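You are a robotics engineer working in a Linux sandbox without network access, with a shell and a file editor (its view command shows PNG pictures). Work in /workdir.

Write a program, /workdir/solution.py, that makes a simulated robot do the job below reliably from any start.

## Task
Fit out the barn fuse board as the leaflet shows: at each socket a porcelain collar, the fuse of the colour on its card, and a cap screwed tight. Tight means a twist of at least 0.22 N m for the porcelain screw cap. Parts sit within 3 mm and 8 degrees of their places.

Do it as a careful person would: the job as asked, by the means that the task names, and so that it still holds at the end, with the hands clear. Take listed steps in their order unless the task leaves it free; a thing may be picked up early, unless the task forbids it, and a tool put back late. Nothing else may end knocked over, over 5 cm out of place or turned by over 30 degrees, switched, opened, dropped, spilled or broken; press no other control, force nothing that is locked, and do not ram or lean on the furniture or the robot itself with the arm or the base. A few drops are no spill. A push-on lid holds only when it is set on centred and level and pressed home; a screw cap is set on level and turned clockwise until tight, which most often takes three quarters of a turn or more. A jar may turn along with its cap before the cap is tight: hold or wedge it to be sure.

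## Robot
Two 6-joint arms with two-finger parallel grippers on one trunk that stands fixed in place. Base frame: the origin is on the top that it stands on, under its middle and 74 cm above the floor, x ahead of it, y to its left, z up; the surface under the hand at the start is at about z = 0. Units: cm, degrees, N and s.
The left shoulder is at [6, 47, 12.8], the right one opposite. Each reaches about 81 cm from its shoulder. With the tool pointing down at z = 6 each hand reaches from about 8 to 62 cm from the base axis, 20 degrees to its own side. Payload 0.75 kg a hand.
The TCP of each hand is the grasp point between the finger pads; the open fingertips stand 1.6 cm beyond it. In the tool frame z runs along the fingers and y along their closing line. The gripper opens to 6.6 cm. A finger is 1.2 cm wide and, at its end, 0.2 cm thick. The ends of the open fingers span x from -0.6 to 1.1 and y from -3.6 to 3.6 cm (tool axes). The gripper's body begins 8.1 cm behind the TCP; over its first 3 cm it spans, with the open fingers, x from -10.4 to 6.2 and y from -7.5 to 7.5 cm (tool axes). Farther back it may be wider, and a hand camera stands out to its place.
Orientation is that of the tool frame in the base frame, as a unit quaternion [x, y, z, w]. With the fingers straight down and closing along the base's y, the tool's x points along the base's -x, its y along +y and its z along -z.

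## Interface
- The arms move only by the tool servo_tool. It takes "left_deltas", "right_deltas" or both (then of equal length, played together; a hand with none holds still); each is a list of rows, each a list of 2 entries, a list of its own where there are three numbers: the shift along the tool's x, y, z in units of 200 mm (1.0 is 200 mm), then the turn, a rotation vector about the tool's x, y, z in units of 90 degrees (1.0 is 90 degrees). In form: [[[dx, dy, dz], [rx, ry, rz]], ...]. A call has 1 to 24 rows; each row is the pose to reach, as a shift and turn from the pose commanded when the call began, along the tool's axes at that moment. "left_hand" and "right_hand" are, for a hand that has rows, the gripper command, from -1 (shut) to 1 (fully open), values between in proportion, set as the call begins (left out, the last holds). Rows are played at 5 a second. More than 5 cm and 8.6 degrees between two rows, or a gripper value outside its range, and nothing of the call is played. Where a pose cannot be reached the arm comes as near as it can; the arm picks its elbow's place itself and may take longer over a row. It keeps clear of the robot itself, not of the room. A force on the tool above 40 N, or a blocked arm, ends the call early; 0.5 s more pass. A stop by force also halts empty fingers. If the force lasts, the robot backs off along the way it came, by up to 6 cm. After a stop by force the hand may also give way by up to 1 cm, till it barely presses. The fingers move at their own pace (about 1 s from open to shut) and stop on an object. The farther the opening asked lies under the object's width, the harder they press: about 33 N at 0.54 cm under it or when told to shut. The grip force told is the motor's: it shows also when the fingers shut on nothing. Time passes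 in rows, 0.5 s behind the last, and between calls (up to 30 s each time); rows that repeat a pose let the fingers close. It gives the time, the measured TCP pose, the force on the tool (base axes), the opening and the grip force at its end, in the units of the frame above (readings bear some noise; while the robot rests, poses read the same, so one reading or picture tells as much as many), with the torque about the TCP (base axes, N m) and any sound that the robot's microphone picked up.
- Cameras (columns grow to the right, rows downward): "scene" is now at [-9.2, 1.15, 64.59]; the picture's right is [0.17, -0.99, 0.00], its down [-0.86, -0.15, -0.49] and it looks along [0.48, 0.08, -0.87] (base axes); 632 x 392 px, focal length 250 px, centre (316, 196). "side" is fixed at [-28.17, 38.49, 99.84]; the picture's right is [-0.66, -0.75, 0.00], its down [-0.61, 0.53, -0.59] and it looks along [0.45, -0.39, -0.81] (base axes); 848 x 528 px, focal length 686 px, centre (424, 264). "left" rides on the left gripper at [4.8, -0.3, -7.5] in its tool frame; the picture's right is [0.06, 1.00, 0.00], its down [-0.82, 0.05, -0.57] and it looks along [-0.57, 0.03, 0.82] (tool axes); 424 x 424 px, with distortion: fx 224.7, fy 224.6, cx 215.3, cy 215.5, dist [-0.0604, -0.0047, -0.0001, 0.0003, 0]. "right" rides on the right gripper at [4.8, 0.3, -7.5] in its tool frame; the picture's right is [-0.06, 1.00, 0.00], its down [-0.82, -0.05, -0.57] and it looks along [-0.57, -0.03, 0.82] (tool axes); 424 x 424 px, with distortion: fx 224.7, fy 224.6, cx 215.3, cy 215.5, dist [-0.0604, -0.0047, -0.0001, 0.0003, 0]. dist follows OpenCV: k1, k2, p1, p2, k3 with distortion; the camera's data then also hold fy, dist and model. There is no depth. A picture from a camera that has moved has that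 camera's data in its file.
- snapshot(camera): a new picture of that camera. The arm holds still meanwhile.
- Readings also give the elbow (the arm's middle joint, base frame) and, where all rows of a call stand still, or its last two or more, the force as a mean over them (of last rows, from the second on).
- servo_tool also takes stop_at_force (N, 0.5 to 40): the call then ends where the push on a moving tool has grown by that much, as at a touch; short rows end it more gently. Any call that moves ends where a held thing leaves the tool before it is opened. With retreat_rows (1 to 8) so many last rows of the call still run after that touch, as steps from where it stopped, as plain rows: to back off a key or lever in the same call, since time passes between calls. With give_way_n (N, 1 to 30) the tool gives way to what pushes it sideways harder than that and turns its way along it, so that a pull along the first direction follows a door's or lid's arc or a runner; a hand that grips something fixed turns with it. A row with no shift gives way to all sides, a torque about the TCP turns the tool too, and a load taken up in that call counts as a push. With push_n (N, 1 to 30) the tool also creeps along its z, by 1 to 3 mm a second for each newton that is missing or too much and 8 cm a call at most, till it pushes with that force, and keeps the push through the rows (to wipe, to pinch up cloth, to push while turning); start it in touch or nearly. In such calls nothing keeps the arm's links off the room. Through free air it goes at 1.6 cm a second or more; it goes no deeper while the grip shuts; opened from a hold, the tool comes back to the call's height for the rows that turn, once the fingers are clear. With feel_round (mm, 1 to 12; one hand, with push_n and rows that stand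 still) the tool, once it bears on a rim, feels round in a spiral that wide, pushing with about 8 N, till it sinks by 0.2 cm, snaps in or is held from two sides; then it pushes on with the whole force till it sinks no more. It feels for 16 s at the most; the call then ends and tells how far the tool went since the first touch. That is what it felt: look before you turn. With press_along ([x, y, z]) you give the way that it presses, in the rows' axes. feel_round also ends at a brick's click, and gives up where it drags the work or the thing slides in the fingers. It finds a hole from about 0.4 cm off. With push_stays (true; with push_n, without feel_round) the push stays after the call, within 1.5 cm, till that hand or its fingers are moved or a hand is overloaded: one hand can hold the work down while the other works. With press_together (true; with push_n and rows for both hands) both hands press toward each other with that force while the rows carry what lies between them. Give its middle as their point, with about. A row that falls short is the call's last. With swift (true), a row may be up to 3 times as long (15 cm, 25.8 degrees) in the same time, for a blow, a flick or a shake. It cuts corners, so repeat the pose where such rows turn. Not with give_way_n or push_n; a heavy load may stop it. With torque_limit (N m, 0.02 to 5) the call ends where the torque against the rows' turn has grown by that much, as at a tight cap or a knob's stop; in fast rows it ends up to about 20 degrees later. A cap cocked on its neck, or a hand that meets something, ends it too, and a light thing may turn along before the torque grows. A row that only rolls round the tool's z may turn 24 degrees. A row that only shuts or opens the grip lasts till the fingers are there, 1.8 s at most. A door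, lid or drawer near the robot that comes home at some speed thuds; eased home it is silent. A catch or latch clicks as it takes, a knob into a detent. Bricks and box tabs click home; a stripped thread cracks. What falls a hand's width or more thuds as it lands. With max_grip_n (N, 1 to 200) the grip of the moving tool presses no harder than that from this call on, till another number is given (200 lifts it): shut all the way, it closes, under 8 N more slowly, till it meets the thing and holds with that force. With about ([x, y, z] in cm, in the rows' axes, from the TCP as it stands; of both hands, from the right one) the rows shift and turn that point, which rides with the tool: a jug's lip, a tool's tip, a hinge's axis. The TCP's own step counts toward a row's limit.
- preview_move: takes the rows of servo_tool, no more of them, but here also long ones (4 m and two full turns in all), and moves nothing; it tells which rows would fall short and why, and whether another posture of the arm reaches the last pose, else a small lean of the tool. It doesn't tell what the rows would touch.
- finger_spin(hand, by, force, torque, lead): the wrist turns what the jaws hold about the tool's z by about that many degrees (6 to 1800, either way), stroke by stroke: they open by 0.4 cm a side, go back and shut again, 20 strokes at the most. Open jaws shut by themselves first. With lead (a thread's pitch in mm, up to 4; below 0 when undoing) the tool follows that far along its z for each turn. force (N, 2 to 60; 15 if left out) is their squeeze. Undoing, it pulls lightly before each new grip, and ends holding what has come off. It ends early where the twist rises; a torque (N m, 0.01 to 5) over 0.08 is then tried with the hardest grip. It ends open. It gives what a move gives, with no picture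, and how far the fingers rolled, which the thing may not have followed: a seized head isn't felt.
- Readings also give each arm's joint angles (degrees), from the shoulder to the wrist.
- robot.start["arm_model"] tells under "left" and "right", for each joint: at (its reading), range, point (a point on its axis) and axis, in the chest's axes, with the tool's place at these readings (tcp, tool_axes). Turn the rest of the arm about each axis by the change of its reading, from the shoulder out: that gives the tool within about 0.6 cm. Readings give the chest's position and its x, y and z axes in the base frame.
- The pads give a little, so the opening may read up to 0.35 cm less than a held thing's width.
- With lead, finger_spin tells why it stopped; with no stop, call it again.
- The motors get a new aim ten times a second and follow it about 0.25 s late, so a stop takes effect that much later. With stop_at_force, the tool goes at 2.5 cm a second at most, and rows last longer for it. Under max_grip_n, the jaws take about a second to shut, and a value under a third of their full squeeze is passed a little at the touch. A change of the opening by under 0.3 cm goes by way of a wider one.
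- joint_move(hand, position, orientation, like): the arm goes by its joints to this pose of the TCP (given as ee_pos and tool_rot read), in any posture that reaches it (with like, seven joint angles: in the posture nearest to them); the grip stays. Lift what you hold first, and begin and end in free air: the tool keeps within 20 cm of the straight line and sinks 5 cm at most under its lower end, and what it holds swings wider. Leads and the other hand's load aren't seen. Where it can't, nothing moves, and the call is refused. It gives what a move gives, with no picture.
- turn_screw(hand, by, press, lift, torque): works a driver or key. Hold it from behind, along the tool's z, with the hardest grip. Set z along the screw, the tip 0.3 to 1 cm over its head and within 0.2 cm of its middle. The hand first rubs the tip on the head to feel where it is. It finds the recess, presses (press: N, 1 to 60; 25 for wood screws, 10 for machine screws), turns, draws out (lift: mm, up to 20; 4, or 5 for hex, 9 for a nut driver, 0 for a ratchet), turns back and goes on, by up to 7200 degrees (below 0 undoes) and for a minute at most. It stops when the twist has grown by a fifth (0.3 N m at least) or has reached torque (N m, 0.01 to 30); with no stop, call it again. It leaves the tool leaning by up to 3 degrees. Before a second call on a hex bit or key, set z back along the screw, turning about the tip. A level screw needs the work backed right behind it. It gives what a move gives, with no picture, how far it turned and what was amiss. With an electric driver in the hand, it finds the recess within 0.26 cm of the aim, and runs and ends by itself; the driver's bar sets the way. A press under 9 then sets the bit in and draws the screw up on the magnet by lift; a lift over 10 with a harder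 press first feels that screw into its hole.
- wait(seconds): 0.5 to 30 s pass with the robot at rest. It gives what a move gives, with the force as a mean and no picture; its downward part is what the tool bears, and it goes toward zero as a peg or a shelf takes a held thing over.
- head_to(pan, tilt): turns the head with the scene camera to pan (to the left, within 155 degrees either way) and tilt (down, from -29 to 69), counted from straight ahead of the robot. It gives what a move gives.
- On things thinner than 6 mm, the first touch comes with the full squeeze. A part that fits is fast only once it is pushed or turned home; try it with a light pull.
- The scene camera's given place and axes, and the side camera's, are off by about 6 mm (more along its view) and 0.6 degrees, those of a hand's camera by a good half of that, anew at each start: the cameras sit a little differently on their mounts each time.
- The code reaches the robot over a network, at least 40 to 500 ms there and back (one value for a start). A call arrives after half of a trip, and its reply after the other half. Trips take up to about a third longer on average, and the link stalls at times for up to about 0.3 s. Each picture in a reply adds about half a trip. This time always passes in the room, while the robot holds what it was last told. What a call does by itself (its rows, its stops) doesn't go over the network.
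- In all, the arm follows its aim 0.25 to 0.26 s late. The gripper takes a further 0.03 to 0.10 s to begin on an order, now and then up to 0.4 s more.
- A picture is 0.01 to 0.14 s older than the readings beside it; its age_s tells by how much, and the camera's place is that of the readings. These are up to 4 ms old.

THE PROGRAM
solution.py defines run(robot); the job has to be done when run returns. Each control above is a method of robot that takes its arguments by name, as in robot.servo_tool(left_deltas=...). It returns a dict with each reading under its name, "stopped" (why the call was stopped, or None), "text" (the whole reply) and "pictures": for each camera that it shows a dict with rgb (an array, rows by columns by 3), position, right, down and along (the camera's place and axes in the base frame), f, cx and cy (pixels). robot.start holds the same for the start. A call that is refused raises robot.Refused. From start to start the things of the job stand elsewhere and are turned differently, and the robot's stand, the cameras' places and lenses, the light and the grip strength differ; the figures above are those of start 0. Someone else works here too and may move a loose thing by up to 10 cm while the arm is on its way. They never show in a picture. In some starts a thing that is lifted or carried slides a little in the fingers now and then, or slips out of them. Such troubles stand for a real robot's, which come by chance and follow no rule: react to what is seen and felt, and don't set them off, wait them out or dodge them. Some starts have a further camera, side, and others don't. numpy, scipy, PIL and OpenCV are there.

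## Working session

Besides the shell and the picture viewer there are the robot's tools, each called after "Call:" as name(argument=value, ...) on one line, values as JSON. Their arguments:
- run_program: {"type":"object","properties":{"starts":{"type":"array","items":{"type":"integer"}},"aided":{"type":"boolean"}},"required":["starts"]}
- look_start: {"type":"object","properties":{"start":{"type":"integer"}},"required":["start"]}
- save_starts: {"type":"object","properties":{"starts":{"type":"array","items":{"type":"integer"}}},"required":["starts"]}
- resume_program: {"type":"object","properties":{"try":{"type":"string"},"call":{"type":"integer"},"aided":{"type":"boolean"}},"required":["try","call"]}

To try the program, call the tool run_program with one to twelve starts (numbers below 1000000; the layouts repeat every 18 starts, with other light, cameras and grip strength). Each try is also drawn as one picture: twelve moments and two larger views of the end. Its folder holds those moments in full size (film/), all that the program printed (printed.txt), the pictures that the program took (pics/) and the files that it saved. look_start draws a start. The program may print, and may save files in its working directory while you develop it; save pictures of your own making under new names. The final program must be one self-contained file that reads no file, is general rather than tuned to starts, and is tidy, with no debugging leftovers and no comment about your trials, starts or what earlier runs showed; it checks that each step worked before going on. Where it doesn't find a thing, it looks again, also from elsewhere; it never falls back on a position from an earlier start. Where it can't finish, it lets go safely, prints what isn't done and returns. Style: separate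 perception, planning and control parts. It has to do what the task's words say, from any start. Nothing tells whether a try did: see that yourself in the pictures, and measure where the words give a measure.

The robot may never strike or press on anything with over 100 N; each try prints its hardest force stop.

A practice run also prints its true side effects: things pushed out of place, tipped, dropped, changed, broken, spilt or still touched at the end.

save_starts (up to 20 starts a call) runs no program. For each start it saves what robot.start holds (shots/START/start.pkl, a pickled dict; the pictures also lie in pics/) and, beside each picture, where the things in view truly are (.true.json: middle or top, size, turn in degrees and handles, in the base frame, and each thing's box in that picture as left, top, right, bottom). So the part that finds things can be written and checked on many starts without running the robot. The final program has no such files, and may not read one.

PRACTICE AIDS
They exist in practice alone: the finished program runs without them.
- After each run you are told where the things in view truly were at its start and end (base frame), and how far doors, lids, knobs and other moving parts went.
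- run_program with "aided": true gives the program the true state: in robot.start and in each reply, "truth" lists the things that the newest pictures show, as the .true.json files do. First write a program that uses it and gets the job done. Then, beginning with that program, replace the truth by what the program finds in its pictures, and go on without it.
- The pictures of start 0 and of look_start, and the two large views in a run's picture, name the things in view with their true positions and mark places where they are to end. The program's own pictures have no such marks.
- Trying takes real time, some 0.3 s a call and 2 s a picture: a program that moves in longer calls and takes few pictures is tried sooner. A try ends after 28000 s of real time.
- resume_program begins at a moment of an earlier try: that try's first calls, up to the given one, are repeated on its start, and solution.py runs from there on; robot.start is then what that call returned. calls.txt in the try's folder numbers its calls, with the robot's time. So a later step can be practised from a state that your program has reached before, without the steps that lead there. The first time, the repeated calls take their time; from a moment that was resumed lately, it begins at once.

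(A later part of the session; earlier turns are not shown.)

```bash
cd /workdir; mkdir -p v; python3 -c "
import pickle,cv2,numpy as np
for g in range(3):
    ims=[]
    for i in range(g*6,g*6+6):
        s=pickle.load(open(f'shots/{i}/start.pkl','rb'))
        im=s['pictures']['scene']['rgb'][:,:,::-1].copy()
        cv2.putText(im,str(i),(5,25),0,0.8,(0,255,255),2)
        print(i,im.shape,list(s['pictures']),s['head pan, tilt'],s['chest position'],s['left_ee_pos'],s['right_ee_pos'],s['pictures']['scene']['position'],s['pictures']['scene']['f'],s['pictures']['left']['f'])
        ims.append(cv2.resize(im,(632,392)))
    cv2.imwrite(f'v/m{g}.png',np.vstack([np.hstack(ims[k:k+2]) for k in (0,2,4)]))
"
python3 -c "
import json
for i in range(18):
    t={}
    for c in ('scene','side','left','right'):
        for th in json.load(open(f'/workdir/shots/{i}/pics/000_{c}.true.json'))['things']:
            t[(th['name'],tuple(th['centre']))]=th
    print('---',i)
    for k in sorted(t): print('   ',k[0],k[1],t[k]['size'],t[k]['yaw'],t[k]['tilt'],t[k]['foot_top_z'],{a:b for a,b in t[k].items() if a not in ('name','centre','size','yaw','tilt','foot_top_z','box')})
"
```

```text
0 (392, 632, 3) ['scene', 'right', 'left', 'side'] [9.7, 60.5] [-0.01, 0.0, 12.8] [29.81, 36.77, 27.04] [39.53, -47.06, 20.34] [-9.2   1.15 64.59] 250.1 224.7
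1 (392, 632, 3) ['scene', 'right', 'left', 'side'] [4.7, 50.4] [-0.01, -0.01, 12.81] [31.7, 27.27, 25.36] [28.91, -0.63, 23.21] [-7.99  0.66 65.91] 275.5 224.7
2 (392, 632, 3) ['scene', 'right', 'left', 'side'] [1.2, 58.0] [-0.0, -0.0, 12.79] [44.17, 40.88, 23.13] [39.52, -47.03, 20.32] [-8.81  0.14 64.9 ] 236.1 224.7
3 (392, 632, 3) ['scene', 'right', 'left', 'side'] [13.0, 54.6] [-0.0, -0.01, 12.79] [35.74, 33.72, 27.38] [28.7, -3.35, 24.98] [-8.61  1.7  65.33] 281.8 224.7
4 (392, 632, 3) ['scene', 'right', 'left', 'side'] [7.5, 67.2] [0.01, -0.01, 12.81] [35.12, 36.31, 28.04] [28.91, -0.43, 22.93] [-10.03   0.78  63.84] 274.6 224.7
5 (392, 632, 3) ['scene', 'right', 'left', 'side'] [-5.2, 68.8] [0.01, 0.01, 12.79] [36.39, 30.78, 23.2] [39.52, -46.92, 20.32] [-10.22  -0.52  63.67] 241.8 224.7
6 (392, 632, 3) ['scene', 'right', 'left', 'side'] [-13.8, 53.9] [0.01, -0.0, 12.8] [30.6, 17.59, 26.49] [34.2, -8.61, 23.0] [-8.55 -1.83 65.42] 281.9 224.7
7 (392, 632, 3) ['scene', 'right', 'left', 'side'] [-3.7, 61.8] [0.0, -0.01, 12.8] [38.62, 43.78, 29.72] [39.53, -47.0, 20.32] [-9.28 -0.44 64.44] 320.3 224.7
8 (392, 632, 3) ['scene', 'right', 'left', 'side'] [2.4, 63.4] [-0.02, -0.01, 12.79] [28.24, 21.3, 28.68] [28.35, -5.42, 27.5] [-9.48  0.28 64.25] 324.8 224.7
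9 (392, 632, 3) ['scene', 'right', 'left', 'side'] [9.3, 68.8] [-0.01, -0.01, 12.82] [26.18, 32.7, 36.13] [39.52, -47.01, 20.32] [-10.28   0.93  63.67] 267.3 224.7
10 (392, 632, 3) ['scene', 'right', 'left', 'side'] [1.0, 65.5] [-0.01, -0.01, 12.8] [38.49, 43.4, 27.09] [39.55, -47.06, 20.32] [-9.75  0.1  64.02] 318.5 224.7
11 (392, 632, 3) ['scene', 'right', 'left', 'side'] [5.4, 56.6] [-0.01, -0.0, 12.78] [31.36, 27.7, 33.81] [34.84, -5.68, 22.94] [-8.66  0.7  65.07] 233.6 224.7
12 (392, 632, 3) ['scene', 'right', 'left', 'side'] [9.6, 60.2] [0.01, -0.0, 12.79] [30.67, 36.01, 31.08] [28.87, -0.62, 22.96] [-9.16  1.15 64.63] 305.5 224.7
13 (392, 632, 3) ['scene', 'right', 'left', 'side'] [2.4, 65.9] [-0.01, 0.01, 12.81] [27.35, 37.54, 33.47] [39.56, -47.06, 20.34] [-9.81  0.27 63.98] 303.9 224.7
14 (392, 632, 3) ['scene', 'right', 'left', 'side'] [1.2, 51.7] [0.01, -0.02, 12.8] [35.36, 22.14, 23.15] [34.19, -8.78, 23.0] [-8.1   0.16 65.72] 235.9 224.7
15 (392, 632, 3) ['scene', 'right', 'left', 'side'] [-7.8, 68.8] [0.01, -0.01, 12.78] [34.04, 8.92, 22.99] [32.4, -13.9, 23.1] [-10.25  -0.78  63.67] 251.9 224.7
16 (392, 632, 3) ['scene', 'right', 'left', 'side'] [-15.8, 51.4] [0.0, -0.0, 12.81] [35.4, 34.25, 26.6] [28.54, -4.6, 27.6] [-8.37 -2.16 65.77] 290.3 224.7
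17 (392, 632, 3) ['scene', 'right', 'left', 'side'] [-4.5, 45.3] [-0.0, -0.0, 12.8] [36.12, 20.84, 23.13] [27.3, -9.36, 27.05] [-7.5  -0.67 66.65] 264.4 224.7
--- 0
    blue fuse cartridge (6.2, 15.4, 2.5) [2.2, 2.2, 5.0] 2.0 0 [0.0, 5.0] {}
    fuse block (11.5, 18.0, 1.1) [22.4, 4.8, 2.2] -90.0 0 [0.0, 2.2] {}
    green fuse cartridge (29.3, 35.2, 2.5) [2.2, 2.2, 5.0] -118.0 0 [0.0, 5.0] {}
    porcelain collar (22.1, 27.5, 0.6) [4.7, 4.7, 1.1] 155.0 0 [0.0, 1.1] {}
    porcelain collar (29.4, 48.4, 0.6) [4.7, 4.7, 1.1] -122.0 0 [0.0, 1.1] {}
    porcelain collar (34.4, 25.3, 0.6) [4.7, 4.7, 1.1] -100.0 0 [0.0, 1.1] {}
    porcelain collar (47.6, 31.0, 0.6) [4.7, 4.7, 1.1] 138.0 0 [0.0, 1.1] {}
    porcelain screw cap (8.7, -26.5, 1.7) [3.5, 3.5, 3.5] -92.0 0 [0.0, 3.5] {}
    porcelain screw cap (16.3, -18.1, 1.7) [3.5, 3.5, 3.5] -143.0 0 [0.0, 3.5] {}
    porcelain screw cap (16.6, -34.0, 1.7) [3.5, 3.5, 3.5] 83.0 0 [0.0, 3.5] {}
    porcelain screw cap (24.0, -20.0, 1.7) [3.5, 3.5, 3.5] 73.0 0 [0.0, 3.5] {}
    red fuse cartridge (29.2, -13.0, 2.5) [2.2, 2.2, 5.0] 155.0 0 [0.0, 5.0] {}
    yellow fuse cartridge (12.7, -1.3, 2.5) [2.2, 2.2, 5.0] -42.0 0 [0.0, 5.0] {}
--- 1
    blue fuse cartridge (14.9, 13.8, 2.5) [2.2, 2.2, 5.0] -47.0 0 [0.0, 5.0] {}
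    fuse block (26.5, 13.0, 1.1) [22.4, 4.8, 2.2] -90.0 0 [0.0, 2.2] {}
    fuse board leaflet (68.3, 6.0, 13.3) [42.0, 19.3, 26.5] -88.0 0 [0.0, 26.5] {}
    green fuse cartridge (46.2, -17.7, 2.5) [2.2, 2.2, 5.0] 149.0 0 [0.0, 5.0] {}
    porcelain collar (34.8, 22.5, 0.6) [4.7, 4.7, 1.1] 89.0 0 [0.0, 1.1] {}
    porcelain collar (45.5, 28.0, 0.6) [4.7, 4.7, 1.1] 123.0 0 [0.0, 1.1] {}
    porcelain collar (51.2, 9.8, 0.6) [4.7, 4.7, 1.1] 145.0 0 [0.0, 1.1] {}
    porcelain collar (59.7, 38.1, 0.6) [4.7, 4.7, 1.1] 62.0 0 [0.0, 1.1] {}
    porcelain screw cap (17.3, -17.2, 1.7) [3.5, 3.5, 3.5] 44.0 0 [0.0, 3.5] {}
    porcelain screw cap (24.0, -23.7, 1.7) [3.5, 3.5, 3.5] -45.0 0 [0.0, 3.5] {}
    porcelain screw cap (30.7, -39.1, 1.7) [3.5, 3.5, 3.5] 23.0 0 [0.0, 3.5] {}
    porcelain screw cap (35.7, -24.8, 1.7) [3.5, 3.5, 3.5] 26.0 0 [0.0, 3.5] {}
    red fuse cartridge (52.8, -7.1, 2.5) [2.2, 2.2, 5.0] -143.0 0 [0.0, 5.0] {}
    yellow fuse cartridge (21.4, -4.4, 2.5) [2.2, 2.2, 5.0] 124.0 0 [0.0, 5.0] {}
--- 2
    blue fuse cartridge (10.5, 22.2, 2.5) [2.2, 2.2, 5.0] -27.0 0 [0.0, 5.0] {}
    fuse block (21.5, 18.0, 1.1) [22.4, 4.8, 2.2] -90.0 0 [0.0, 2.2] {}
    green fuse cartridge (27.0, 31.5, 2.5) [2.2, 2.2, 5.0] 170.0 0 [0.0, 5.0] {}
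    porcelain collar (33.9, 43.2, 0.6) [4.7, 4.7, 1.1] 72.0 0 [0.0, 1.1] {}
    porcelain collar (37.2, 28.3, 0.6) [4.7, 4.7, 1.1] -66.0 0 [0.0, 1.1] {}
    porcelain collar (42.2, 42.7, 0.6) [4.7, 4.7, 1.1] 58.0 0 [0.0, 1.1] {}
    porcelain collar (47.2, 31.8, 0.6) [4.7, 4.7, 1.1] -77.0 0 [0.0, 1.1] {}
    porcelain screw cap (8.4, -3.2, 1.7) [3.5, 3.5, 3.5] 107.0 0 [0.0, 3.5] {}
    porcelain screw cap (26.2, -15.6, 1.7) [3.5, 3.5, 3.5] 60.0 0 [0.0, 3.5] {}
    porcelain screw cap (27.6, -34.8, 1.7) [3.5, 3.5, 3.5] -55.0 0 [0.0, 3.5] {}
    porcelain screw cap (35.9, -28.2, 1.7) [3.5, 3.5, 3.5] -177.0 0 [0.0, 3.5] {}
    red fuse cartridge (16.4, -4.1, 2.5) [2.2, 2.2, 5.0] 148.0 0 [0.0, 5.0] {}
    yellow fuse cartridge (23.7, 0.2, 2.5) [2.2, 2.2, 5.0] -174.0 0 [0.0, 5.0] {}
--- 3
    blue fuse cartridge (48.3, 13.4, 2.5) [2.2, 2.2, 5.0] -148.0 0 [0.0, 5.0] {}
    fuse block (21.5, 18.0, 1.1) [22.4, 4.8, 2.2] -90.0 0 [0.0, 2.2] {}
    fuse board leaflet (65.0, 3.2, 13.3) [42.0, 19.3, 26.5] -97.0 0 [0.0, 26.5] {}
    green fuse cartridge (23.0, 0.8, 2.5) [2.2, 2.2, 5.0] 6.0 0 [0.0, 5.0] {}
    porcelain collar (25.5, 49.9, 0.6) [4.7, 4.7, 1.1] 102.0 0 [0.0, 1.1] {}
    porcelain collar (31.5, 34.6, 0.6) [4.7, 4.7, 1.1] 92.0 0 [0.0, 1.1] {}
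    porcelain collar (43.8, 31.5, 0.6) [4.7, 4.7, 1.1] -35.0 0 [0.0, 1.1] {}
    porcelain collar (48.3, 21.9, 0.6) [4.7, 4.7, 1.1] -19.0 0 [0.0, 1.1] {}
    porcelain screw cap (15.6, -9.3, 1.7) [3.5, 3.5, 3.5] -117.0 0 [0.0, 3.5] {}
    porcelain screw cap (28.5, -32.6, 1.7) [3.5, 3.5, 3.5] -43.0 0 [0.0, 3.5] {}
    porcelain screw cap (33.6, -24.0, 1.7) [3.5, 3.5, 3.5] -59.0 0 [0.0, 3.5] {}
    porcelain screw cap (47.9, -17.9, 1.7) [3.5, 3.5, 3.5] 89.0 0 [0.0, 3.5] {}
    red fuse cartridge (10.7, 5.2, 2.5) [2.2, 2.2, 5.0] 119.0 0 [0.0, 5.0] {}
    yellow fuse cartridge (20.8, 40.2, 2.5) [2.2, 2.2, 5.0] 163.0 0 [0.0, 5.0] {}
--- 4
    blue fuse cartridge (31.9, -0.4, 2.5) [2.2, 2.2, 5.0] -76.0 0 [0.0, 5.0] {}
    fuse block (11.5, 13.0, 1.1) [22.4, 4.8, 2.2] -90.0 0 [0.0, 2.2] {}
    fuse board leaflet (48.4, 1.0, 13.3) [42.0, 19.3, 26.5] -97.0 0 [0.0, 26.5] {}
    green fuse cartridge (2.2, -20.9, 2.5) [2.2, 2.2, 5.0] -3.0 0 [0.0, 5.0] {}
    porcelain collar (18.8, 31.7, 0.6) [4.7, 4.7, 1.1] 132.0 0 [0.0, 1.1] {}
    porcelain collar (25.4, 43.2, 0.6) [4.7, 4.7, 1.1] 129.0 0 [0.0, 1.1] {}
    porcelain collar (28.3, 32.7, 0.6) [4.7, 4.7, 1.1] -70.0 0 [0.0, 1.1] {}
    porcelain collar (30.5, 23.5, 0.6) [4.7, 4.7, 1.1] 98.0 0 [0.0, 1.1] {}
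    porcelain screw cap (7.7, -27.3, 1.7) [3.5, 3.5, 3.5] 3.0 0 [0.0, 3.5] {}
    porcelain screw cap (12.4, -13.7, 1.7) [3.5, 3.5, 3.5] -115.0 0 [0.0, 3.5] {}
    porcelain screw cap (20.1, -19.4, 1.7) [3.5, 3.5, 3.5] 68.0 0 [0.0, 3.5] {}
    porcelain screw cap (31.0, -27.0, 1.7) [3.5, 3.5, 3.5] 15.0 0 [0.0, 3.5] {}
    red fuse cartridge (-1.7, 19.6, 2.5) [2.2, 2.2, 5.0] 136.0 0 [0.0, 5.0] {}
    yellow fuse cartridge (41.0, 30.1, 2.5) [2.2, 2.2, 5.0] 119.0 0 [0.0, 5.0] {}
--- 5
    blue fuse cartridge (29.8, 36.0, 2.5) [2.2, 2.2, 5.0] 67.0 0 [0.0, 5.0] {}
    fuse block (16.5, 13.0, 1.1) [22.4, 4.8, 2.2] -90.0 0 [0.0, 2.2] {}
    fuse board leaflet (51.1, -2.8, 13.3) [42.0, 19.3, 26.5] -98.0 0 [0.0, 26.5] {}
    green fuse cartridge (33.8, 18.3, 2.5) [2.2, 2.2, 5.0] 60.0 0 [0.0, 5.0] {}
    porcelain collar (24.9, 22.4, 0.6) [4.7, 4.7, 1.1] -173.0 0 [0.0, 1.1] {}
    porcelain collar (28.5, 30.2, 0.6) [4.7, 4.7, 1.1] 92.0 0 [0.0, 1.1] {}
    porcelain collar (37.3, 34.3, 0.6) [4.7, 4.7, 1.1] 27.0 0 [0.0, 1.1] {}
    porcelain collar (46.6, 25.7, 0.6) [4.7, 4.7, 1.1] -153.0 0 [0.0, 1.1] {}
    porcelain screw cap (9.4, -17.3, 1.7) [3.5, 3.5, 3.5] -46.0 0 [0.0, 3.5] {}
    porcelain screw cap (24.8, -41.7, 1.7) [3.5, 3.5, 3.5] -59.0 0 [0.0, 3.5] {}
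    porcelain screw cap (26.9, -32.0, 1.7) [3.5, 3.5, 3.5] -169.0 0 [0.0, 3.5] {}
    porcelain screw cap (29.6, -25.5, 1.7) [3.5, 3.5, 3.5] 93.0 0 [0.0, 3.5] {}
    red fuse cartridge (20.0, 30.1, 2.5) [2.2, 2.2, 5.0] -161.0 0 [0.0, 5.0] {}
    yellow fuse cartridge (6.5, 5.9, 2.5) [2.2, 2.2, 5.0] 31.0 0 [0.0, 5.0] {}
--- 6
    blue fuse cartridge (28.0, 28.0, 2.5) [2.2, 2.2, 5.0] 35.0 0 [0.0, 5.0] {}
    fuse block (26.5, 8.0, 1.1) [22.4, 4.8, 2.2] -90.0 0 [0.0, 2.2] {}
    fuse board leaflet (69.5, -11.8, 13.3) [42.0, 19.3, 26.5] -96.0 0 [0.0, 26.5] {}
    green fuse cartridge (54.7, 7.7, 2.5) [2.2, 2.2, 5.0] -101.0 0 [0.0, 5.0] {}
    porcelain collar (36.4, 24.8, 0.6) [4.7, 4.7, 1.1] 84.0 0 [0.0, 1.1] {}
    porcelain collar (39.6, 17.2, 0.6) [4.7, 4.7, 1.1] 123.0 0 [0.0, 1.1] {}
    porcelain collar (40.4, 32.5, 0.6) [4.7, 4.7, 1.1] -155.0 0 [0.0, 1.1] {}
    porcelain collar (52.9, 18.3, 0.6) [4.7, 4.7, 1.1] -135.0 0 [0.0, 1.1] {}
    porcelain screw cap (21.8, -34.4, 1.7) [3.5, 3.5, 3.5] 91.0 0 [0.0, 3.5] {}
    porcelain screw cap (28.2, -32.1, 1.7) [3.5, 3.5, 3.5] -159.0 0 [0.0, 3.5] {}
    porcelain screw cap (29.5, -23.8, 1.7) [3.5, 3.5, 3.5] 65.0 0 [0.0, 3.5] {}
    porcelain screw cap (37.7, -33.8, 1.7) [3.5, 3.5, 3.5] 177.0 0 [0.0, 3.5] {}
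    red fuse cartridge (24.2, -6.5, 2.5) [2.2, 2.2, 5.0] -25.0 0 [0.0, 5.0] {}
    yellow fuse cartridge (50.5, -10.9, 2.5) [2.2, 2.2, 5.0] 53.0 0 [0.0, 5.0] {}
--- 7
    blue fuse cartridge (14.9, 18.2, 2.5) [2.2, 2.2, 5.0] -48.0 0 [0.0, 5.0] {}
    fuse block (26.5, 18.0, 1.1) [22.4, 4.8, 2.2] -90.0 0 [0.0, 2.2] {}
    green fuse cartridge (43.4, -13.6, 2.5) [2.2, 2.2, 5.0] 37.0 0 [0.0, 5.0] {}
    porcelain collar (30.8, 34.1, 0.6) [4.7, 4.7, 1.1] -50.0 0 [0.0, 1.1] {}
    porcelain collar (39.1, 38.1, 0.6) [4.7, 4.7, 1.1] -57.0 0 [0.0, 1.1] {}
    porcelain collar (39.6, 28.5, 0.6) [4.7, 4.7, 1.1] 124.0 0 [0.0, 1.1] {}
    porcelain collar (56.1, 37.4, 0.6) [4.7, 4.7, 1.1] -109.0 0 [0.0, 1.1] {}
    porcelain screw cap (17.4, -17.5, 1.7) [3.5, 3.5, 3.5] 116.0 0 [0.0, 3.5] {}
    porcelain screw cap (17.7, -6.4, 1.7) [3.5, 3.5, 3.5] 172.0 0 [0.0, 3.5] {}
    porcelain screw cap (24.2, -34.3, 1.7) [3.5, 3.5, 3.5] 105.0 0 [0.0, 3.5] {}
    porcelain screw cap (46.3, -19.8, 1.7) [3.5, 3.5, 3.5] 128.0 0 [0.0, 3.5] {}
    red fuse cartridge (27.5, -22.5, 2.5) [2.2, 2.2, 5.0] 101.0 0 [0.0, 5.0] {}
    yellow fuse cartridge (20.0, 11.8, 2.5) [2.2, 2.2, 5.0] -114.0 0 [0.0, 5.0] {}
--- 8
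    blue fuse cartridge (21.3, 11.4, 2.5) [2.2, 2.2, 5.0] 21.0 0 [0.0, 5.0] {}
    fuse block (16.5, 13.0, 1.1) [22.4, 4.8, 2.2] -90.0 0 [0.0, 2.2] {}
    fuse board leaflet (58.4, -12.4, 13.3) [42.0, 19.3, 26.5] -101.0 0 [0.0, 26.5] {}
    green fuse cartridge (13.0, 28.5, 2.5) [2.2, 2.2, 5.0] 12.0 0 [0.0, 5.0] {}
    porcelain collar (27.7, 26.7, 0.6) [4.7, 4.7, 1.1] -108.0 0 [0.0, 1.1] {}
    porcelain collar (35.1, 38.7, 0.6) [4.7, 4.7, 1.1] -94.0 0 [0.0, 1.1] {}
    porcelain collar (43.3, 22.5, 0.6) [4.7, 4.7, 1.1] -9.0 0 [0.0, 1.1] {}
    porcelain collar (45.5, 32.1, 0.6) [4.7, 4.7, 1.1] 156.0 0 [0.0, 1.1] {}
    porcelain screw cap (3.6, -9.7, 1.7) [3.5, 3.5, 3.5] 119.0 0 [0.0, 3.5] {}
    porcelain screw cap (11.3, -27.1, 1.7) [3.5, 3.5, 3.5] -135.0 0 [0.0, 3.5] {}
    porcelain screw cap (21.3, -24.7, 1.7) [3.5, 3.5, 3.5] 97.0 0 [0.0, 3.5] {}
    porcelain screw cap (38.6, -22.6, 1.7) [3.5, 3.5, 3.5] -137.0 0 [0.0, 3.5] {}
    red fuse cartridge (1.2, 17.3, 2.5) [2.2, 2.2, 5.0] 33.0 0 [0.0, 5.0] {}
    yellow fuse cartridge (17.0, -11.5, 2.5) [2.2, 2.2, 5.0] -59.0 0 [0.0, 5.0] {}
--- 9
    blue fuse cartridge (22.3, 21.2, 2.5) [2.2, 2.2, 5.0] -106.0 0 [0.0, 5.0] {}
    fuse block (11.5, 13.0, 1.1) [22.4, 4.8, 2.2] -90.0 0 [0.0, 2.2] {}
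    fuse board leaflet (48.8, -10.4, 13.3) [42.0, 19.3, 26.5] -74.0 0 [0.0, 26.5] {}
    green fuse cartridge (4.4, 19.5, 2.5) [2.2, 2.2, 5.0] -104.0 0 [0.0, 5.0] {}
    porcelain collar (19.4, 31.6, 0.6) [4.7, 4.7, 1.1] 33.0 0 [0.0, 1.1] {}
    porcelain collar (21.5, 41.0, 0.6) [4.7, 4.7, 1.1] -46.0 0 [0.0, 1.1] {}
    porcelain collar (30.8, 31.1, 0.6) [4.7, 4.7, 1.1] -104.0 0 [0.0, 1.1] {}
    porcelain collar (39.2, 24.5, 0.6) [4.7, 4.7, 1.1] -27.0 0 [0.0, 1.1] {}
    porcelain screw cap (8.2, -31.6, 1.7) [3.5, 3.5, 3.5] 131.0 0 [0.0, 3.5] {}
    porcelain screw cap (16.1, -20.0, 1.7) [3.5, 3.5, 3.5] 2.0 0 [0.0, 3.5] {}
    porcelain screw cap (24.4, -23.7, 1.7) [3.5, 3.5, 3.5] 91.0 0 [0.0, 3.5] {}
    porcelain screw cap (26.2, -35.3, 1.7) [3.5, 3.5, 3.5] -98.0 0 [0.0, 3.5] {}
    red fuse cartridge (10.9, -8.6, 2.5) [2.2, 2.2, 5.0] 59.0 0 [0.0, 5.0] {}
    yellow fuse cartridge (13.9, -14.7, 2.5) [2.2, 2.2, 5.0] 105.0 0 [0.0, 5.0] {}
--- 10
    blue fuse cartridge (35.3, 39.7, 2.5) [2.2, 2.2, 5.0] 22.0 0 [0.0, 5.0] {}
    fuse block (16.5, 18.0, 1.1) [22.4, 4.8, 2.2] -90.0 0 [0.0, 2.2] {}
    green fuse cartridge (16.5, -0.9, 2.5) [2.2, 2.2, 5.0] 28.0 0 [0.0, 5.0] {}
    porcelain collar (7.5, 33.6, 0.6) [4.7, 4.7, 1.1] -173.0 0 [0.0, 1.1] {}
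    porcelain collar (22.0, 45.1, 0.6) [4.7, 4.7, 1.1] 174.0 0 [0.0, 1.1] {}
    porcelain collar (25.1, 34.1, 0.6) [4.7, 4.7, 1.1] 87.0 0 [0.0, 1.1] {}
    porcelain collar (41.8, 20.6, 0.6) [4.7, 4.7, 1.1] -112.0 0 [0.0, 1.1] {}
    porcelain screw cap (6.4, -7.1, 1.7) [3.5, 3.5, 3.5] -61.0 0 [0.0, 3.5] {}
    porcelain screw cap (7.9, -26.2, 1.7) [3.5, 3.5, 3.5] -31.0 0 [0.0, 3.5] {}
    porcelain screw cap (21.5, -15.4, 1.7) [3.5, 3.5, 3.5] -172.0 0 [0.0, 3.5] {}
    porcelain screw cap (36.1, -25.3, 1.7) [3.5, 3.5, 3.5] -87.0 0 [0.0, 3.5] {}
    red fuse cartridge (12.7, -9.2, 2.5) [2.2, 2.2, 5.0] -170.0 0 [0.0, 5.0] {}
    yellow fuse cartridge (0.8, 28.4, 2.5) [2.2, 2.2, 5.0] 152.0 0 [0.0, 5.0] {}
--- 11
    blue fuse cartridge (46.7, 14.3, 2.5) [2.2, 2.2, 5.0] 173.0 0 [0.0, 5.0] {}
    fuse block (26.5, 13.0, 1.1) [22.4, 4.8, 2.2] -90.0 0 [0.0, 2.2] {}
    fuse board leaflet (63.8, -4.0, 13.3) [42.0, 19.3, 26.5] -89.0 0 [0.0, 26.5] {}
    green fuse cartridge (19.7, 22.4, 2.5) [2.2, 2.2, 5.0] 58.0 0 [0.0, 5.0] {}
    porcelain collar (21.1, 41.4, 0.6) [4.7, 4.7, 1.1] 15.0 0 [0.0, 1.1] {}
    porcelain collar (35.4, 20.5, 0.6) [4.7, 4.7, 1.1] -128.0 0 [0.0, 1.1] {}
    porcelain collar (45.1, 37.1, 0.6) [4.7, 4.7, 1.1] -135.0 0 [0.0, 1.1] {}
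    porcelain collar (51.3, 28.6, 0.6) [4.7, 4.7, 1.1] -36.0 0 [0.0, 1.1] {}
    porcelain screw cap (25.4, -27.3, 1.7) [3.5, 3.5, 3.5] 26.0 0 [0.0, 3.5] {}
    porcelain screw cap (25.6, -19.5, 1.7) [3.5, 3.5, 3.5] -100.0 0 [0.0, 3.5] {}
    porcelain screw cap (27.5, -13.9, 1.7) [3.5, 3.5, 3.5] 10.0 0 [0.0, 3.5] {}
    porcelain screw cap (40.7, -34.5, 1.7) [3.5, 3.5, 3.5] -53.0 0 [0.0, 3.5] {}
    red fuse cartridge (35.3, -28.1, 2.5) [2.2, 2.2, 5.0] -4.0 0 [0.0, 5.0] {}
    yellow fuse cartridge (31.9, 33.0, 2.5) [2.2, 2.2, 5.0] -151.0 0 [0.0, 5.0] {}
--- 12
    blue fuse cartridge (38.6, 29.6, 2.5) [2.2, 2.2, 5.0] 109.0 0 [0.0, 5.0] {}
    fuse block (11.5, 13.0, 1.1) [22.4, 4.8, 2.2] -90.0 0 [0.0, 2.2] {}
    fuse board leaflet (53.3, 4.2, 13.3) [42.0, 19.3, 26.5] -85.0 0 [0.0, 26.5] {}
    green fuse cartridge (34.0, 31.3, 2.5) [2.2, 2.2, 5.0] -7.0 0 [0.0, 5.0] {}
    porcelain collar (22.0, 29.3, 0.6) [4.7, 4.7, 1.1] 112.0 0 [0.0, 1.1] {}
    porcelain collar (26.4, 21.9, 0.6) [4.7, 4.7, 1.1] -87.0 0 [0.0, 1.1] {}
    porcelain collar (34.2, 22.7, 0.6) [4.7, 4.7, 1.1] -174.0 0 [0.0, 1.1] {}
    porcelain collar (38.4, 38.6, 0.6) [4.7, 4.7, 1.1] 12.0 0 [0.0, 1.1] {}
    porcelain screw cap (2.5, -19.8, 1.7) [3.5, 3.5, 3.5] 4.0 0 [0.0, 3.5] {}
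    porcelain screw cap (14.5, -29.6, 1.7) [3.5, 3.5, 3.5] -31.0 0 [0.0, 3.5] {}
    porcelain screw cap (14.9, -19.3, 1.7) [3.5, 3.5, 3.5] 73.0 0 [0.0, 3.5] {}
    porcelain screw cap (34.5, -35.3, 1.7) [3.5, 3.5, 3.5] -60.0 0 [0.0, 3.5] {}
    red fuse cartridge (10.0, -11.2, 2.5) [2.2, 2.2, 5.0] -65.0 0 [0.0, 5.0] {}
    yellow fuse cartridge (5.1, 19.7, 2.5) [2.2, 2.2, 5.0] -143.0 0 [0.0, 5.0] {}
--- 13
    blue fuse cartridge (19.3, 39.5, 2.5) [2.2, 2.2, 5.0] 134.0 0 [0.0, 5.0] {}
    fuse block (16.5, 18.0, 1.1) [22.4, 4.8, 2.2] -90.0 0 [0.0, 2.2] {}
    green fuse cartridge (-0.8, 10.8, 2.5) [2.2, 2.2, 5.0] -105.0 0 [0.0, 5.0] {}
    porcelain collar (30.8, 38.4, 0.6) [4.7, 4.7, 1.1] 37.0 0 [0.0, 1.1] {}
    porcelain collar (35.0, 30.1, 0.6) [4.7, 4.7, 1.1] 101.0 0 [0.0, 1.1] {}
    porcelain collar (41.1, 11.3, 0.6) [4.7, 4.7, 1.1] 119.0 0 [0.0, 1.1] {}
    porcelain collar (46.1, 27.9, 0.6) [4.7, 4.7, 1.1] -110.0 0 [0.0, 1.1] {}
    porcelain screw cap (8.5, -17.9, 1.7) [3.5, 3.5, 3.5] -13.0 0 [0.0, 3.5] {}
    porcelain screw cap (13.0, -26.0, 1.7) [3.5, 3.5, 3.5] -118.0 0 [0.0, 3.5] {}
    porcelain screw cap (27.5, -25.7, 1.7) [3.5, 3.5, 3.5] 130.0 0 [0.0, 3.5] {}
    porcelain screw cap (35.9, -33.3, 1.7) [3.5, 3.5, 3.5] 157.0 0 [0.0, 3.5] {}
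    red fuse cartridge (19.5, -21.2, 2.5) [2.2, 2.2, 5.0] -108.0 0 [0.0, 5.0] {}
    yellow fuse cartridge (6.6, 14.6, 2.5) [2.2, 2.2, 5.0] -35.0 0 [0.0, 5.0] {}
--- 14
    blue fuse cartridge (52.2, 21.5, 2.5) [2.2, 2.2, 5.0] -45.0 0 [0.0, 5.0] {}
    fuse block (21.5, 8.0, 1.1) [22.4, 4.8, 2.2] -90.0 0 [0.0, 2.2] {}
    fuse board leaflet (57.8, -11.0, 13.3) [42.0, 19.3, 26.5] -93.0 0 [0.0, 26.5] {}
    green fuse cartridge (20.7, -4.8, 2.5) [2.2, 2.2, 5.0] 37.0 0 [0.0, 5.0] {}
    porcelain collar (28.6, 29.2, 0.6) [4.7, 4.7, 1.1] -157.0 0 [0.0, 1.1] {}
    porcelain collar (31.4, 14.5, 0.6) [4.7, 4.7, 1.1] -139.0 0 [0.0, 1.1] {}
    porcelain collar (35.9, 32.8, 0.6) [4.7, 4.7, 1.1] -92.0 0 [0.0, 1.1] {}
    porcelain collar (45.8, 15.0, 0.6) [4.7, 4.7, 1.1] 7.0 0 [0.0, 1.1] {}
    porcelain screw cap (11.9, -9.7, 1.7) [3.5, 3.5, 3.5] 105.0 0 [0.0, 3.5] {}
    porcelain screw cap (20.8, -35.4, 1.7) [3.5, 3.5, 3.5] 178.0 0 [0.0, 3.5] {}
    porcelain screw cap (25.1, -28.1, 1.7) [3.5, 3.5, 3.5] -79.0 0 [0.0, 3.5] {}
    porcelain screw cap (41.2, -26.2, 1.7) [3.5, 3.5, 3.5] 173.0 0 [0.0, 3.5] {}
    red fuse cartridge (21.2, 30.1, 2.5) [2.2, 2.2, 5.0] -143.0 0 [0.0, 5.0] {}
    yellow fuse cartridge (33.3, 20.8, 2.5) [2.2, 2.2, 5.0] 66.0 0 [0.0, 5.0] {}
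--- 15
    blue fuse cartridge (5.5, -7.7, 2.5) [2.2, 2.2, 5.0] 87.0 0 [0.0, 5.0] {}
    fuse block (11.5, 8.0, 1.1) [22.4, 4.8, 2.2] -90.0 0 [0.0, 2.2] {}
    fuse board leaflet (55.9, -18.0, 13.3) [42.0, 19.3, 26.5] -88.0 0 [0.0, 26.5] {}
    green fuse cartridge (34.5, -9.1, 2.5) [2.2, 2.2, 5.0] -141.0 0 [0.0, 5.0] {}
    porcelain collar (23.4, 20.0, 0.6) [4.7, 4.7, 1.1] -63.0 0 [0.0, 1.1] {}
    porcelain collar (24.5, 32.8, 0.6) [4.7, 4.7, 1.1] 148.0 0 [0.0, 1.1] {}
    porcelain collar (39.5, 10.0, 0.6) [4.7, 4.7, 1.1] 153.0 0 [0.0, 1.1] {}
    porcelain collar (40.5, 26.5, 0.6) [4.7, 4.7, 1.1] 180.0 0 [0.0, 1.1] {}
    porcelain screw cap (15.1, -32.4, 1.7) [3.5, 3.5, 3.5] 50.0 0 [0.0, 3.5] {}
    porcelain screw cap (15.6, -25.4, 1.7) [3.5, 3.5, 3.5] -23.0 0 [0.0, 3.5] {}
    porcelain screw cap (21.4, -30.4, 1.7) [3.5, 3.5, 3.5] 172.0 0 [0.0, 3.5] {}
    porcelain screw cap (28.6, -43.9, 1.7) [3.5, 3.5, 3.5] 36.0 0 [0.0, 3.5] {}
    red fuse cartridge (4.6, 8.3, 2.5) [2.2, 2.2, 5.0] 143.0 0 [0.0, 5.0] {}
    yellow fuse cartridge (22.8, 12.9, 2.5) [2.2, 2.2, 5.0] -79.0 0 [0.0, 5.0] {}
--- 16
    blue fuse cartridge (29.2, 29.4, 2.5) [2.2, 2.2, 5.0] -81.0 0 [0.0, 5.0] {}
    fuse block (26.5, 13.0, 1.1) [22.4, 4.8, 2.2] -90.0 0 [0.0, 2.2] {}
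    green fuse cartridge (50.2, 1.7, 2.5) [2.2, 2.2, 5.0] 81.0 0 [0.0, 5.0] {}
    porcelain collar (39.8, 22.1, 0.6) [4.7, 4.7, 1.1] -6.0 0 [0.0, 1.1] {}
    porcelain collar (41.0, 30.5, 0.6) [4.7, 4.7, 1.1] 90.0 0 [0.0, 1.1] {}
    porcelain collar (49.0, 21.1, 0.6) [4.7, 4.7, 1.1] 27.0 0 [0.0, 1.1] {}
    porcelain collar (51.2, 31.5, 0.6) [4.7, 4.7, 1.1] -50.0 0 [0.0, 1.1] {}
    porcelain screw cap (19.3, -31.0, 1.7) [3.5, 3.5, 3.5] 30.0 0 [0.0, 3.5] {}
    porcelain screw cap (24.5, -23.5, 1.7) [3.5, 3.5, 3.5] -130.0 0 [0.0, 3.5] {}
    porcelain screw cap (35.4, -23.3, 1.7) [3.5, 3.5, 3.5] 145.0 0 [0.0, 3.5] {}
    porcelain screw cap (37.9, -35.8, 1.7) [3.5, 3.5, 3.5] 180.0 0 [0.0, 3.5] {}
    red fuse cartridge (22.9, -4.3, 2.5) [2.2, 2.2, 5.0] 79.0 0 [0.0, 5.0] {}
    yellow fuse cartridge (16.3, 4.7, 2.5) [2.2, 2.2, 5.0] 115.0 0 [0.0, 5.0] {}
--- 17
    blue fuse cartridge (30.6, -2.0, 2.5) [2.2, 2.2, 5.0] 86.0 0 [0.0, 5.0] {}
    fuse block (26.5, 13.0, 1.1) [22.4, 4.8, 2.2] -90.0 0 [0.0, 2.2] {}
    fuse board leaflet (71.6, 9.1, 13.3) [42.0, 19.3, 26.5] -91.0 0 [0.0, 26.5] {}
    green fuse cartridge (25.0, -5.5, 2.5) [2.2, 2.2, 5.0] -32.0 0 [0.0, 5.0] {}
    porcelain collar (34.7, 21.0, 0.6) [4.7, 4.7, 1.1] -55.0 0 [0.0, 1.1] {}
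    porcelain collar (39.9, 30.2, 0.6) [4.7, 4.7, 1.1] 74.0 0 [0.0, 1.1] {}
    porcelain collar (53.0, 19.2, 0.6) [4.7, 4.7, 1.1] 123.0 0 [0.0, 1.1] {}
    porcelain collar (57.5, 40.6, 0.6) [4.7, 4.7, 1.1] 88.0 0 [0.0, 1.1] {}
    porcelain screw cap (20.9, -39.1, 1.7) [3.5, 3.5, 3.5] -56.0 0 [0.0, 3.5] {}
    porcelain screw cap (24.9, -20.0, 1.7) [3.5, 3.5, 3.5] 105.0 0 [0.0, 3.5] {}
    porcelain screw cap (41.4, -23.7, 1.7) [3.5, 3.5, 3.5] -157.0 0 [0.0, 3.5] {}
    porcelain screw cap (50.7, -25.4, 1.7) [3.5, 3.5, 3.5] 62.0 0 [0.0, 3.5] {}
    red fuse cartridge (51.6, -6.2, 2.5) [2.2, 2.2, 5.0] -107.0 0 [0.0, 5.0] {}
    yellow fuse cartridge (30.0, -11.2, 2.5) [2.2, 2.2, 5.0] 163.0 0 [0.0, 5.0] {}
```

View /workdir/v/m0.png

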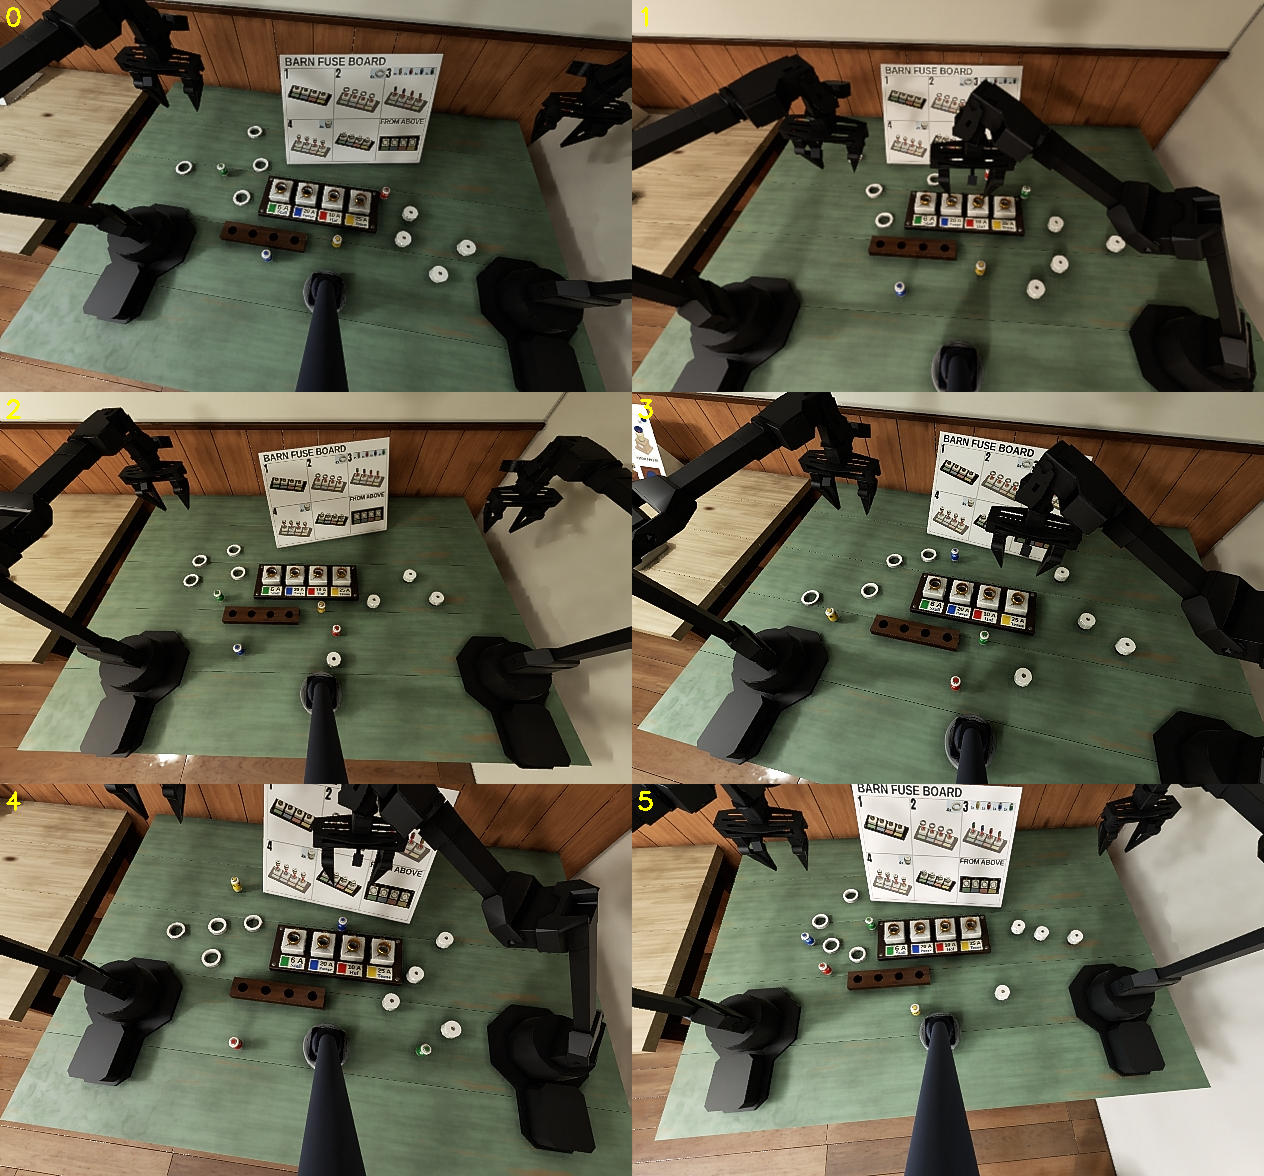

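View /workdir/v/m1.png

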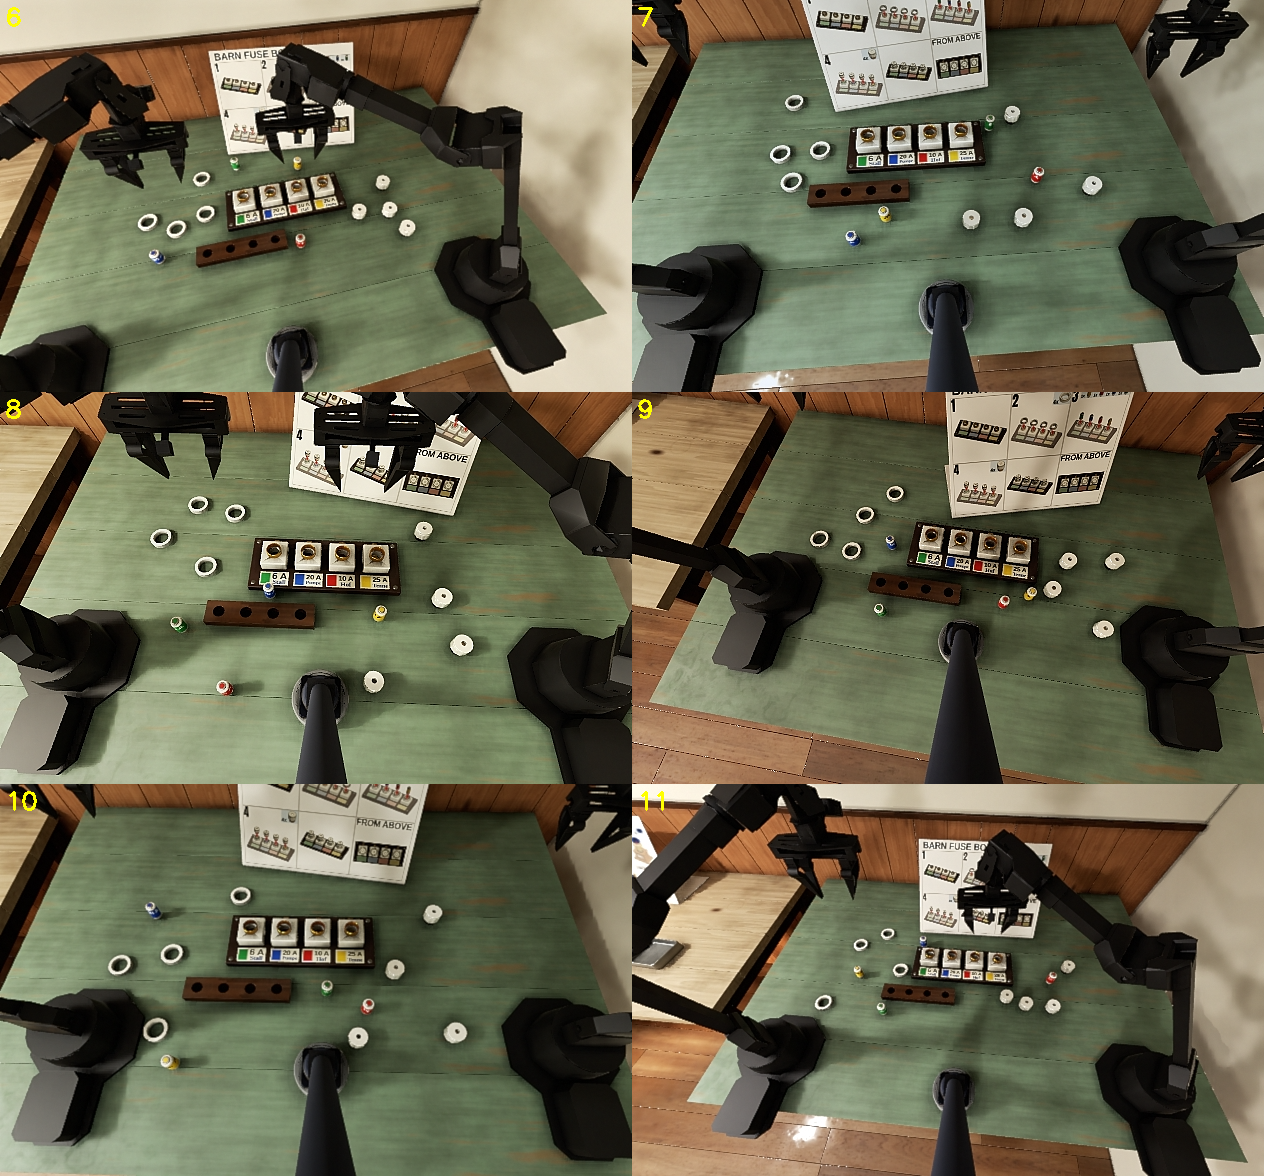

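View /workdir/v/m2.png

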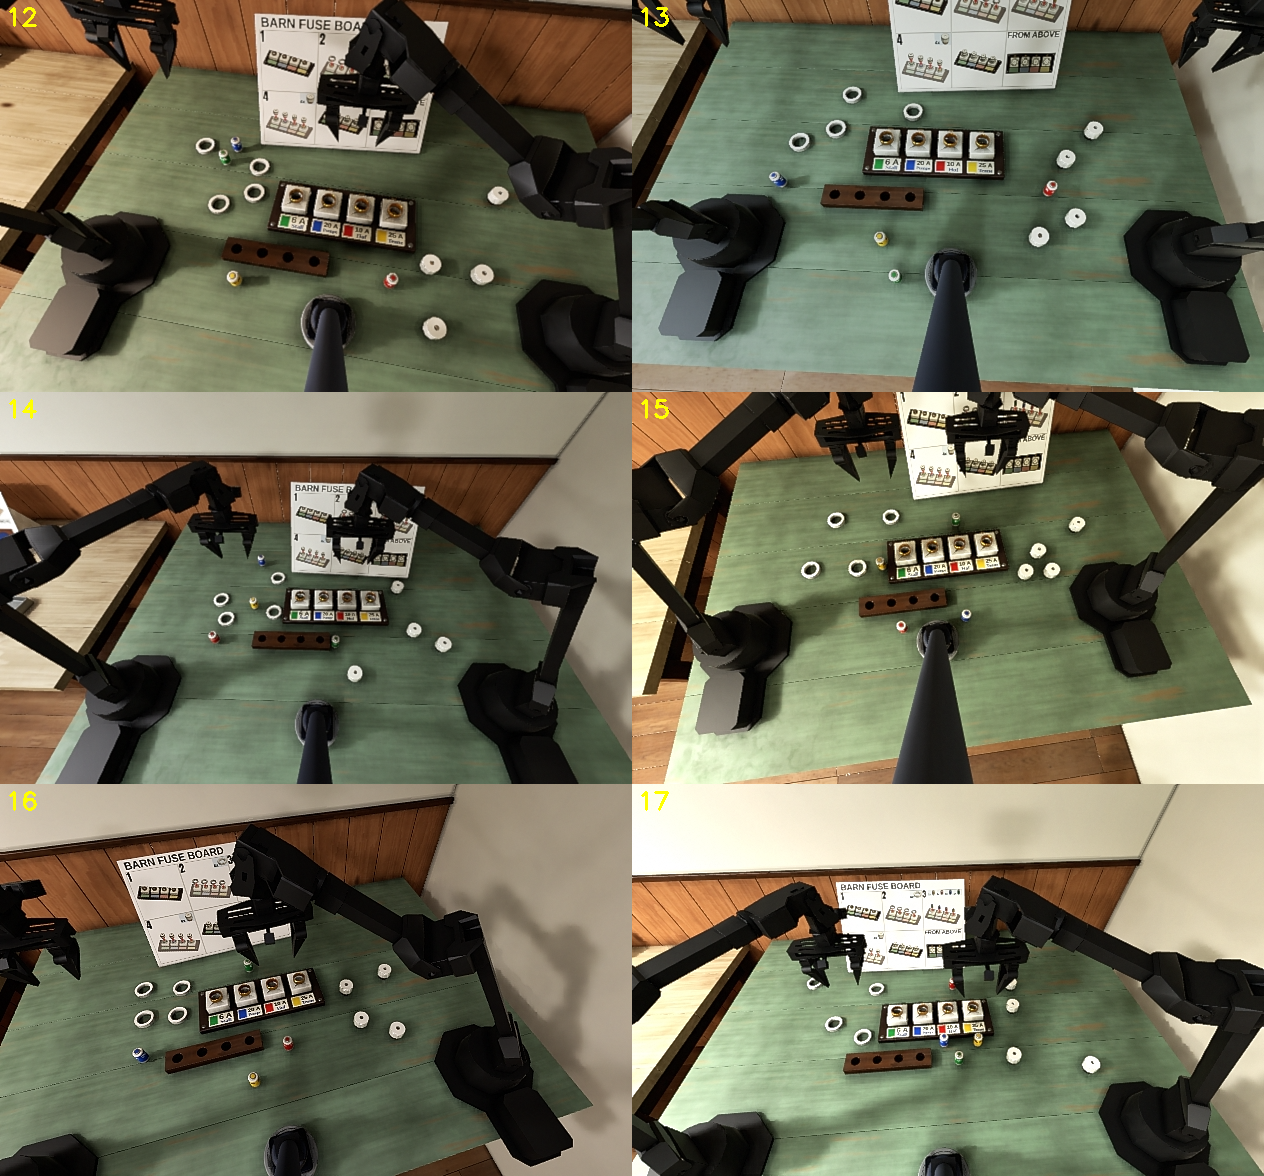

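```bash
cd /workdir; python3 -c "
import pickle,cv2,numpy as np
s=pickle.load(open('shots/0/start.pkl','rb'))
im=s['pictures']['side']['rgb'][:,:,::-1]
cv2.imwrite('v/a.png',cv2.resize(im[30:430,150:600],None,fx=3,fy=3,interpolation=cv2.INTER_CUBIC))
ims=[]
for i in range(18):
    s=pickle.load(open(f'shots/{i}/start.pkl','rb'))
    for c in ('left','right'):
        im=s['pictures'][c]['rgb'][:,:,::-1].copy()
        cv2.putText(im,str(i)+c,(5,415),0,0.8,(0,255,255),2)
        ims.append(im)
sel=[ims[k] for k in (3,7,9,12,13,16,17,23,25,29,30,31)]
cv2.imwrite('v/b.png',np.vstack([np.hstack(sel[k:k+4]) for k in (0,4,8)]))
"
```

```text
(no output)
```

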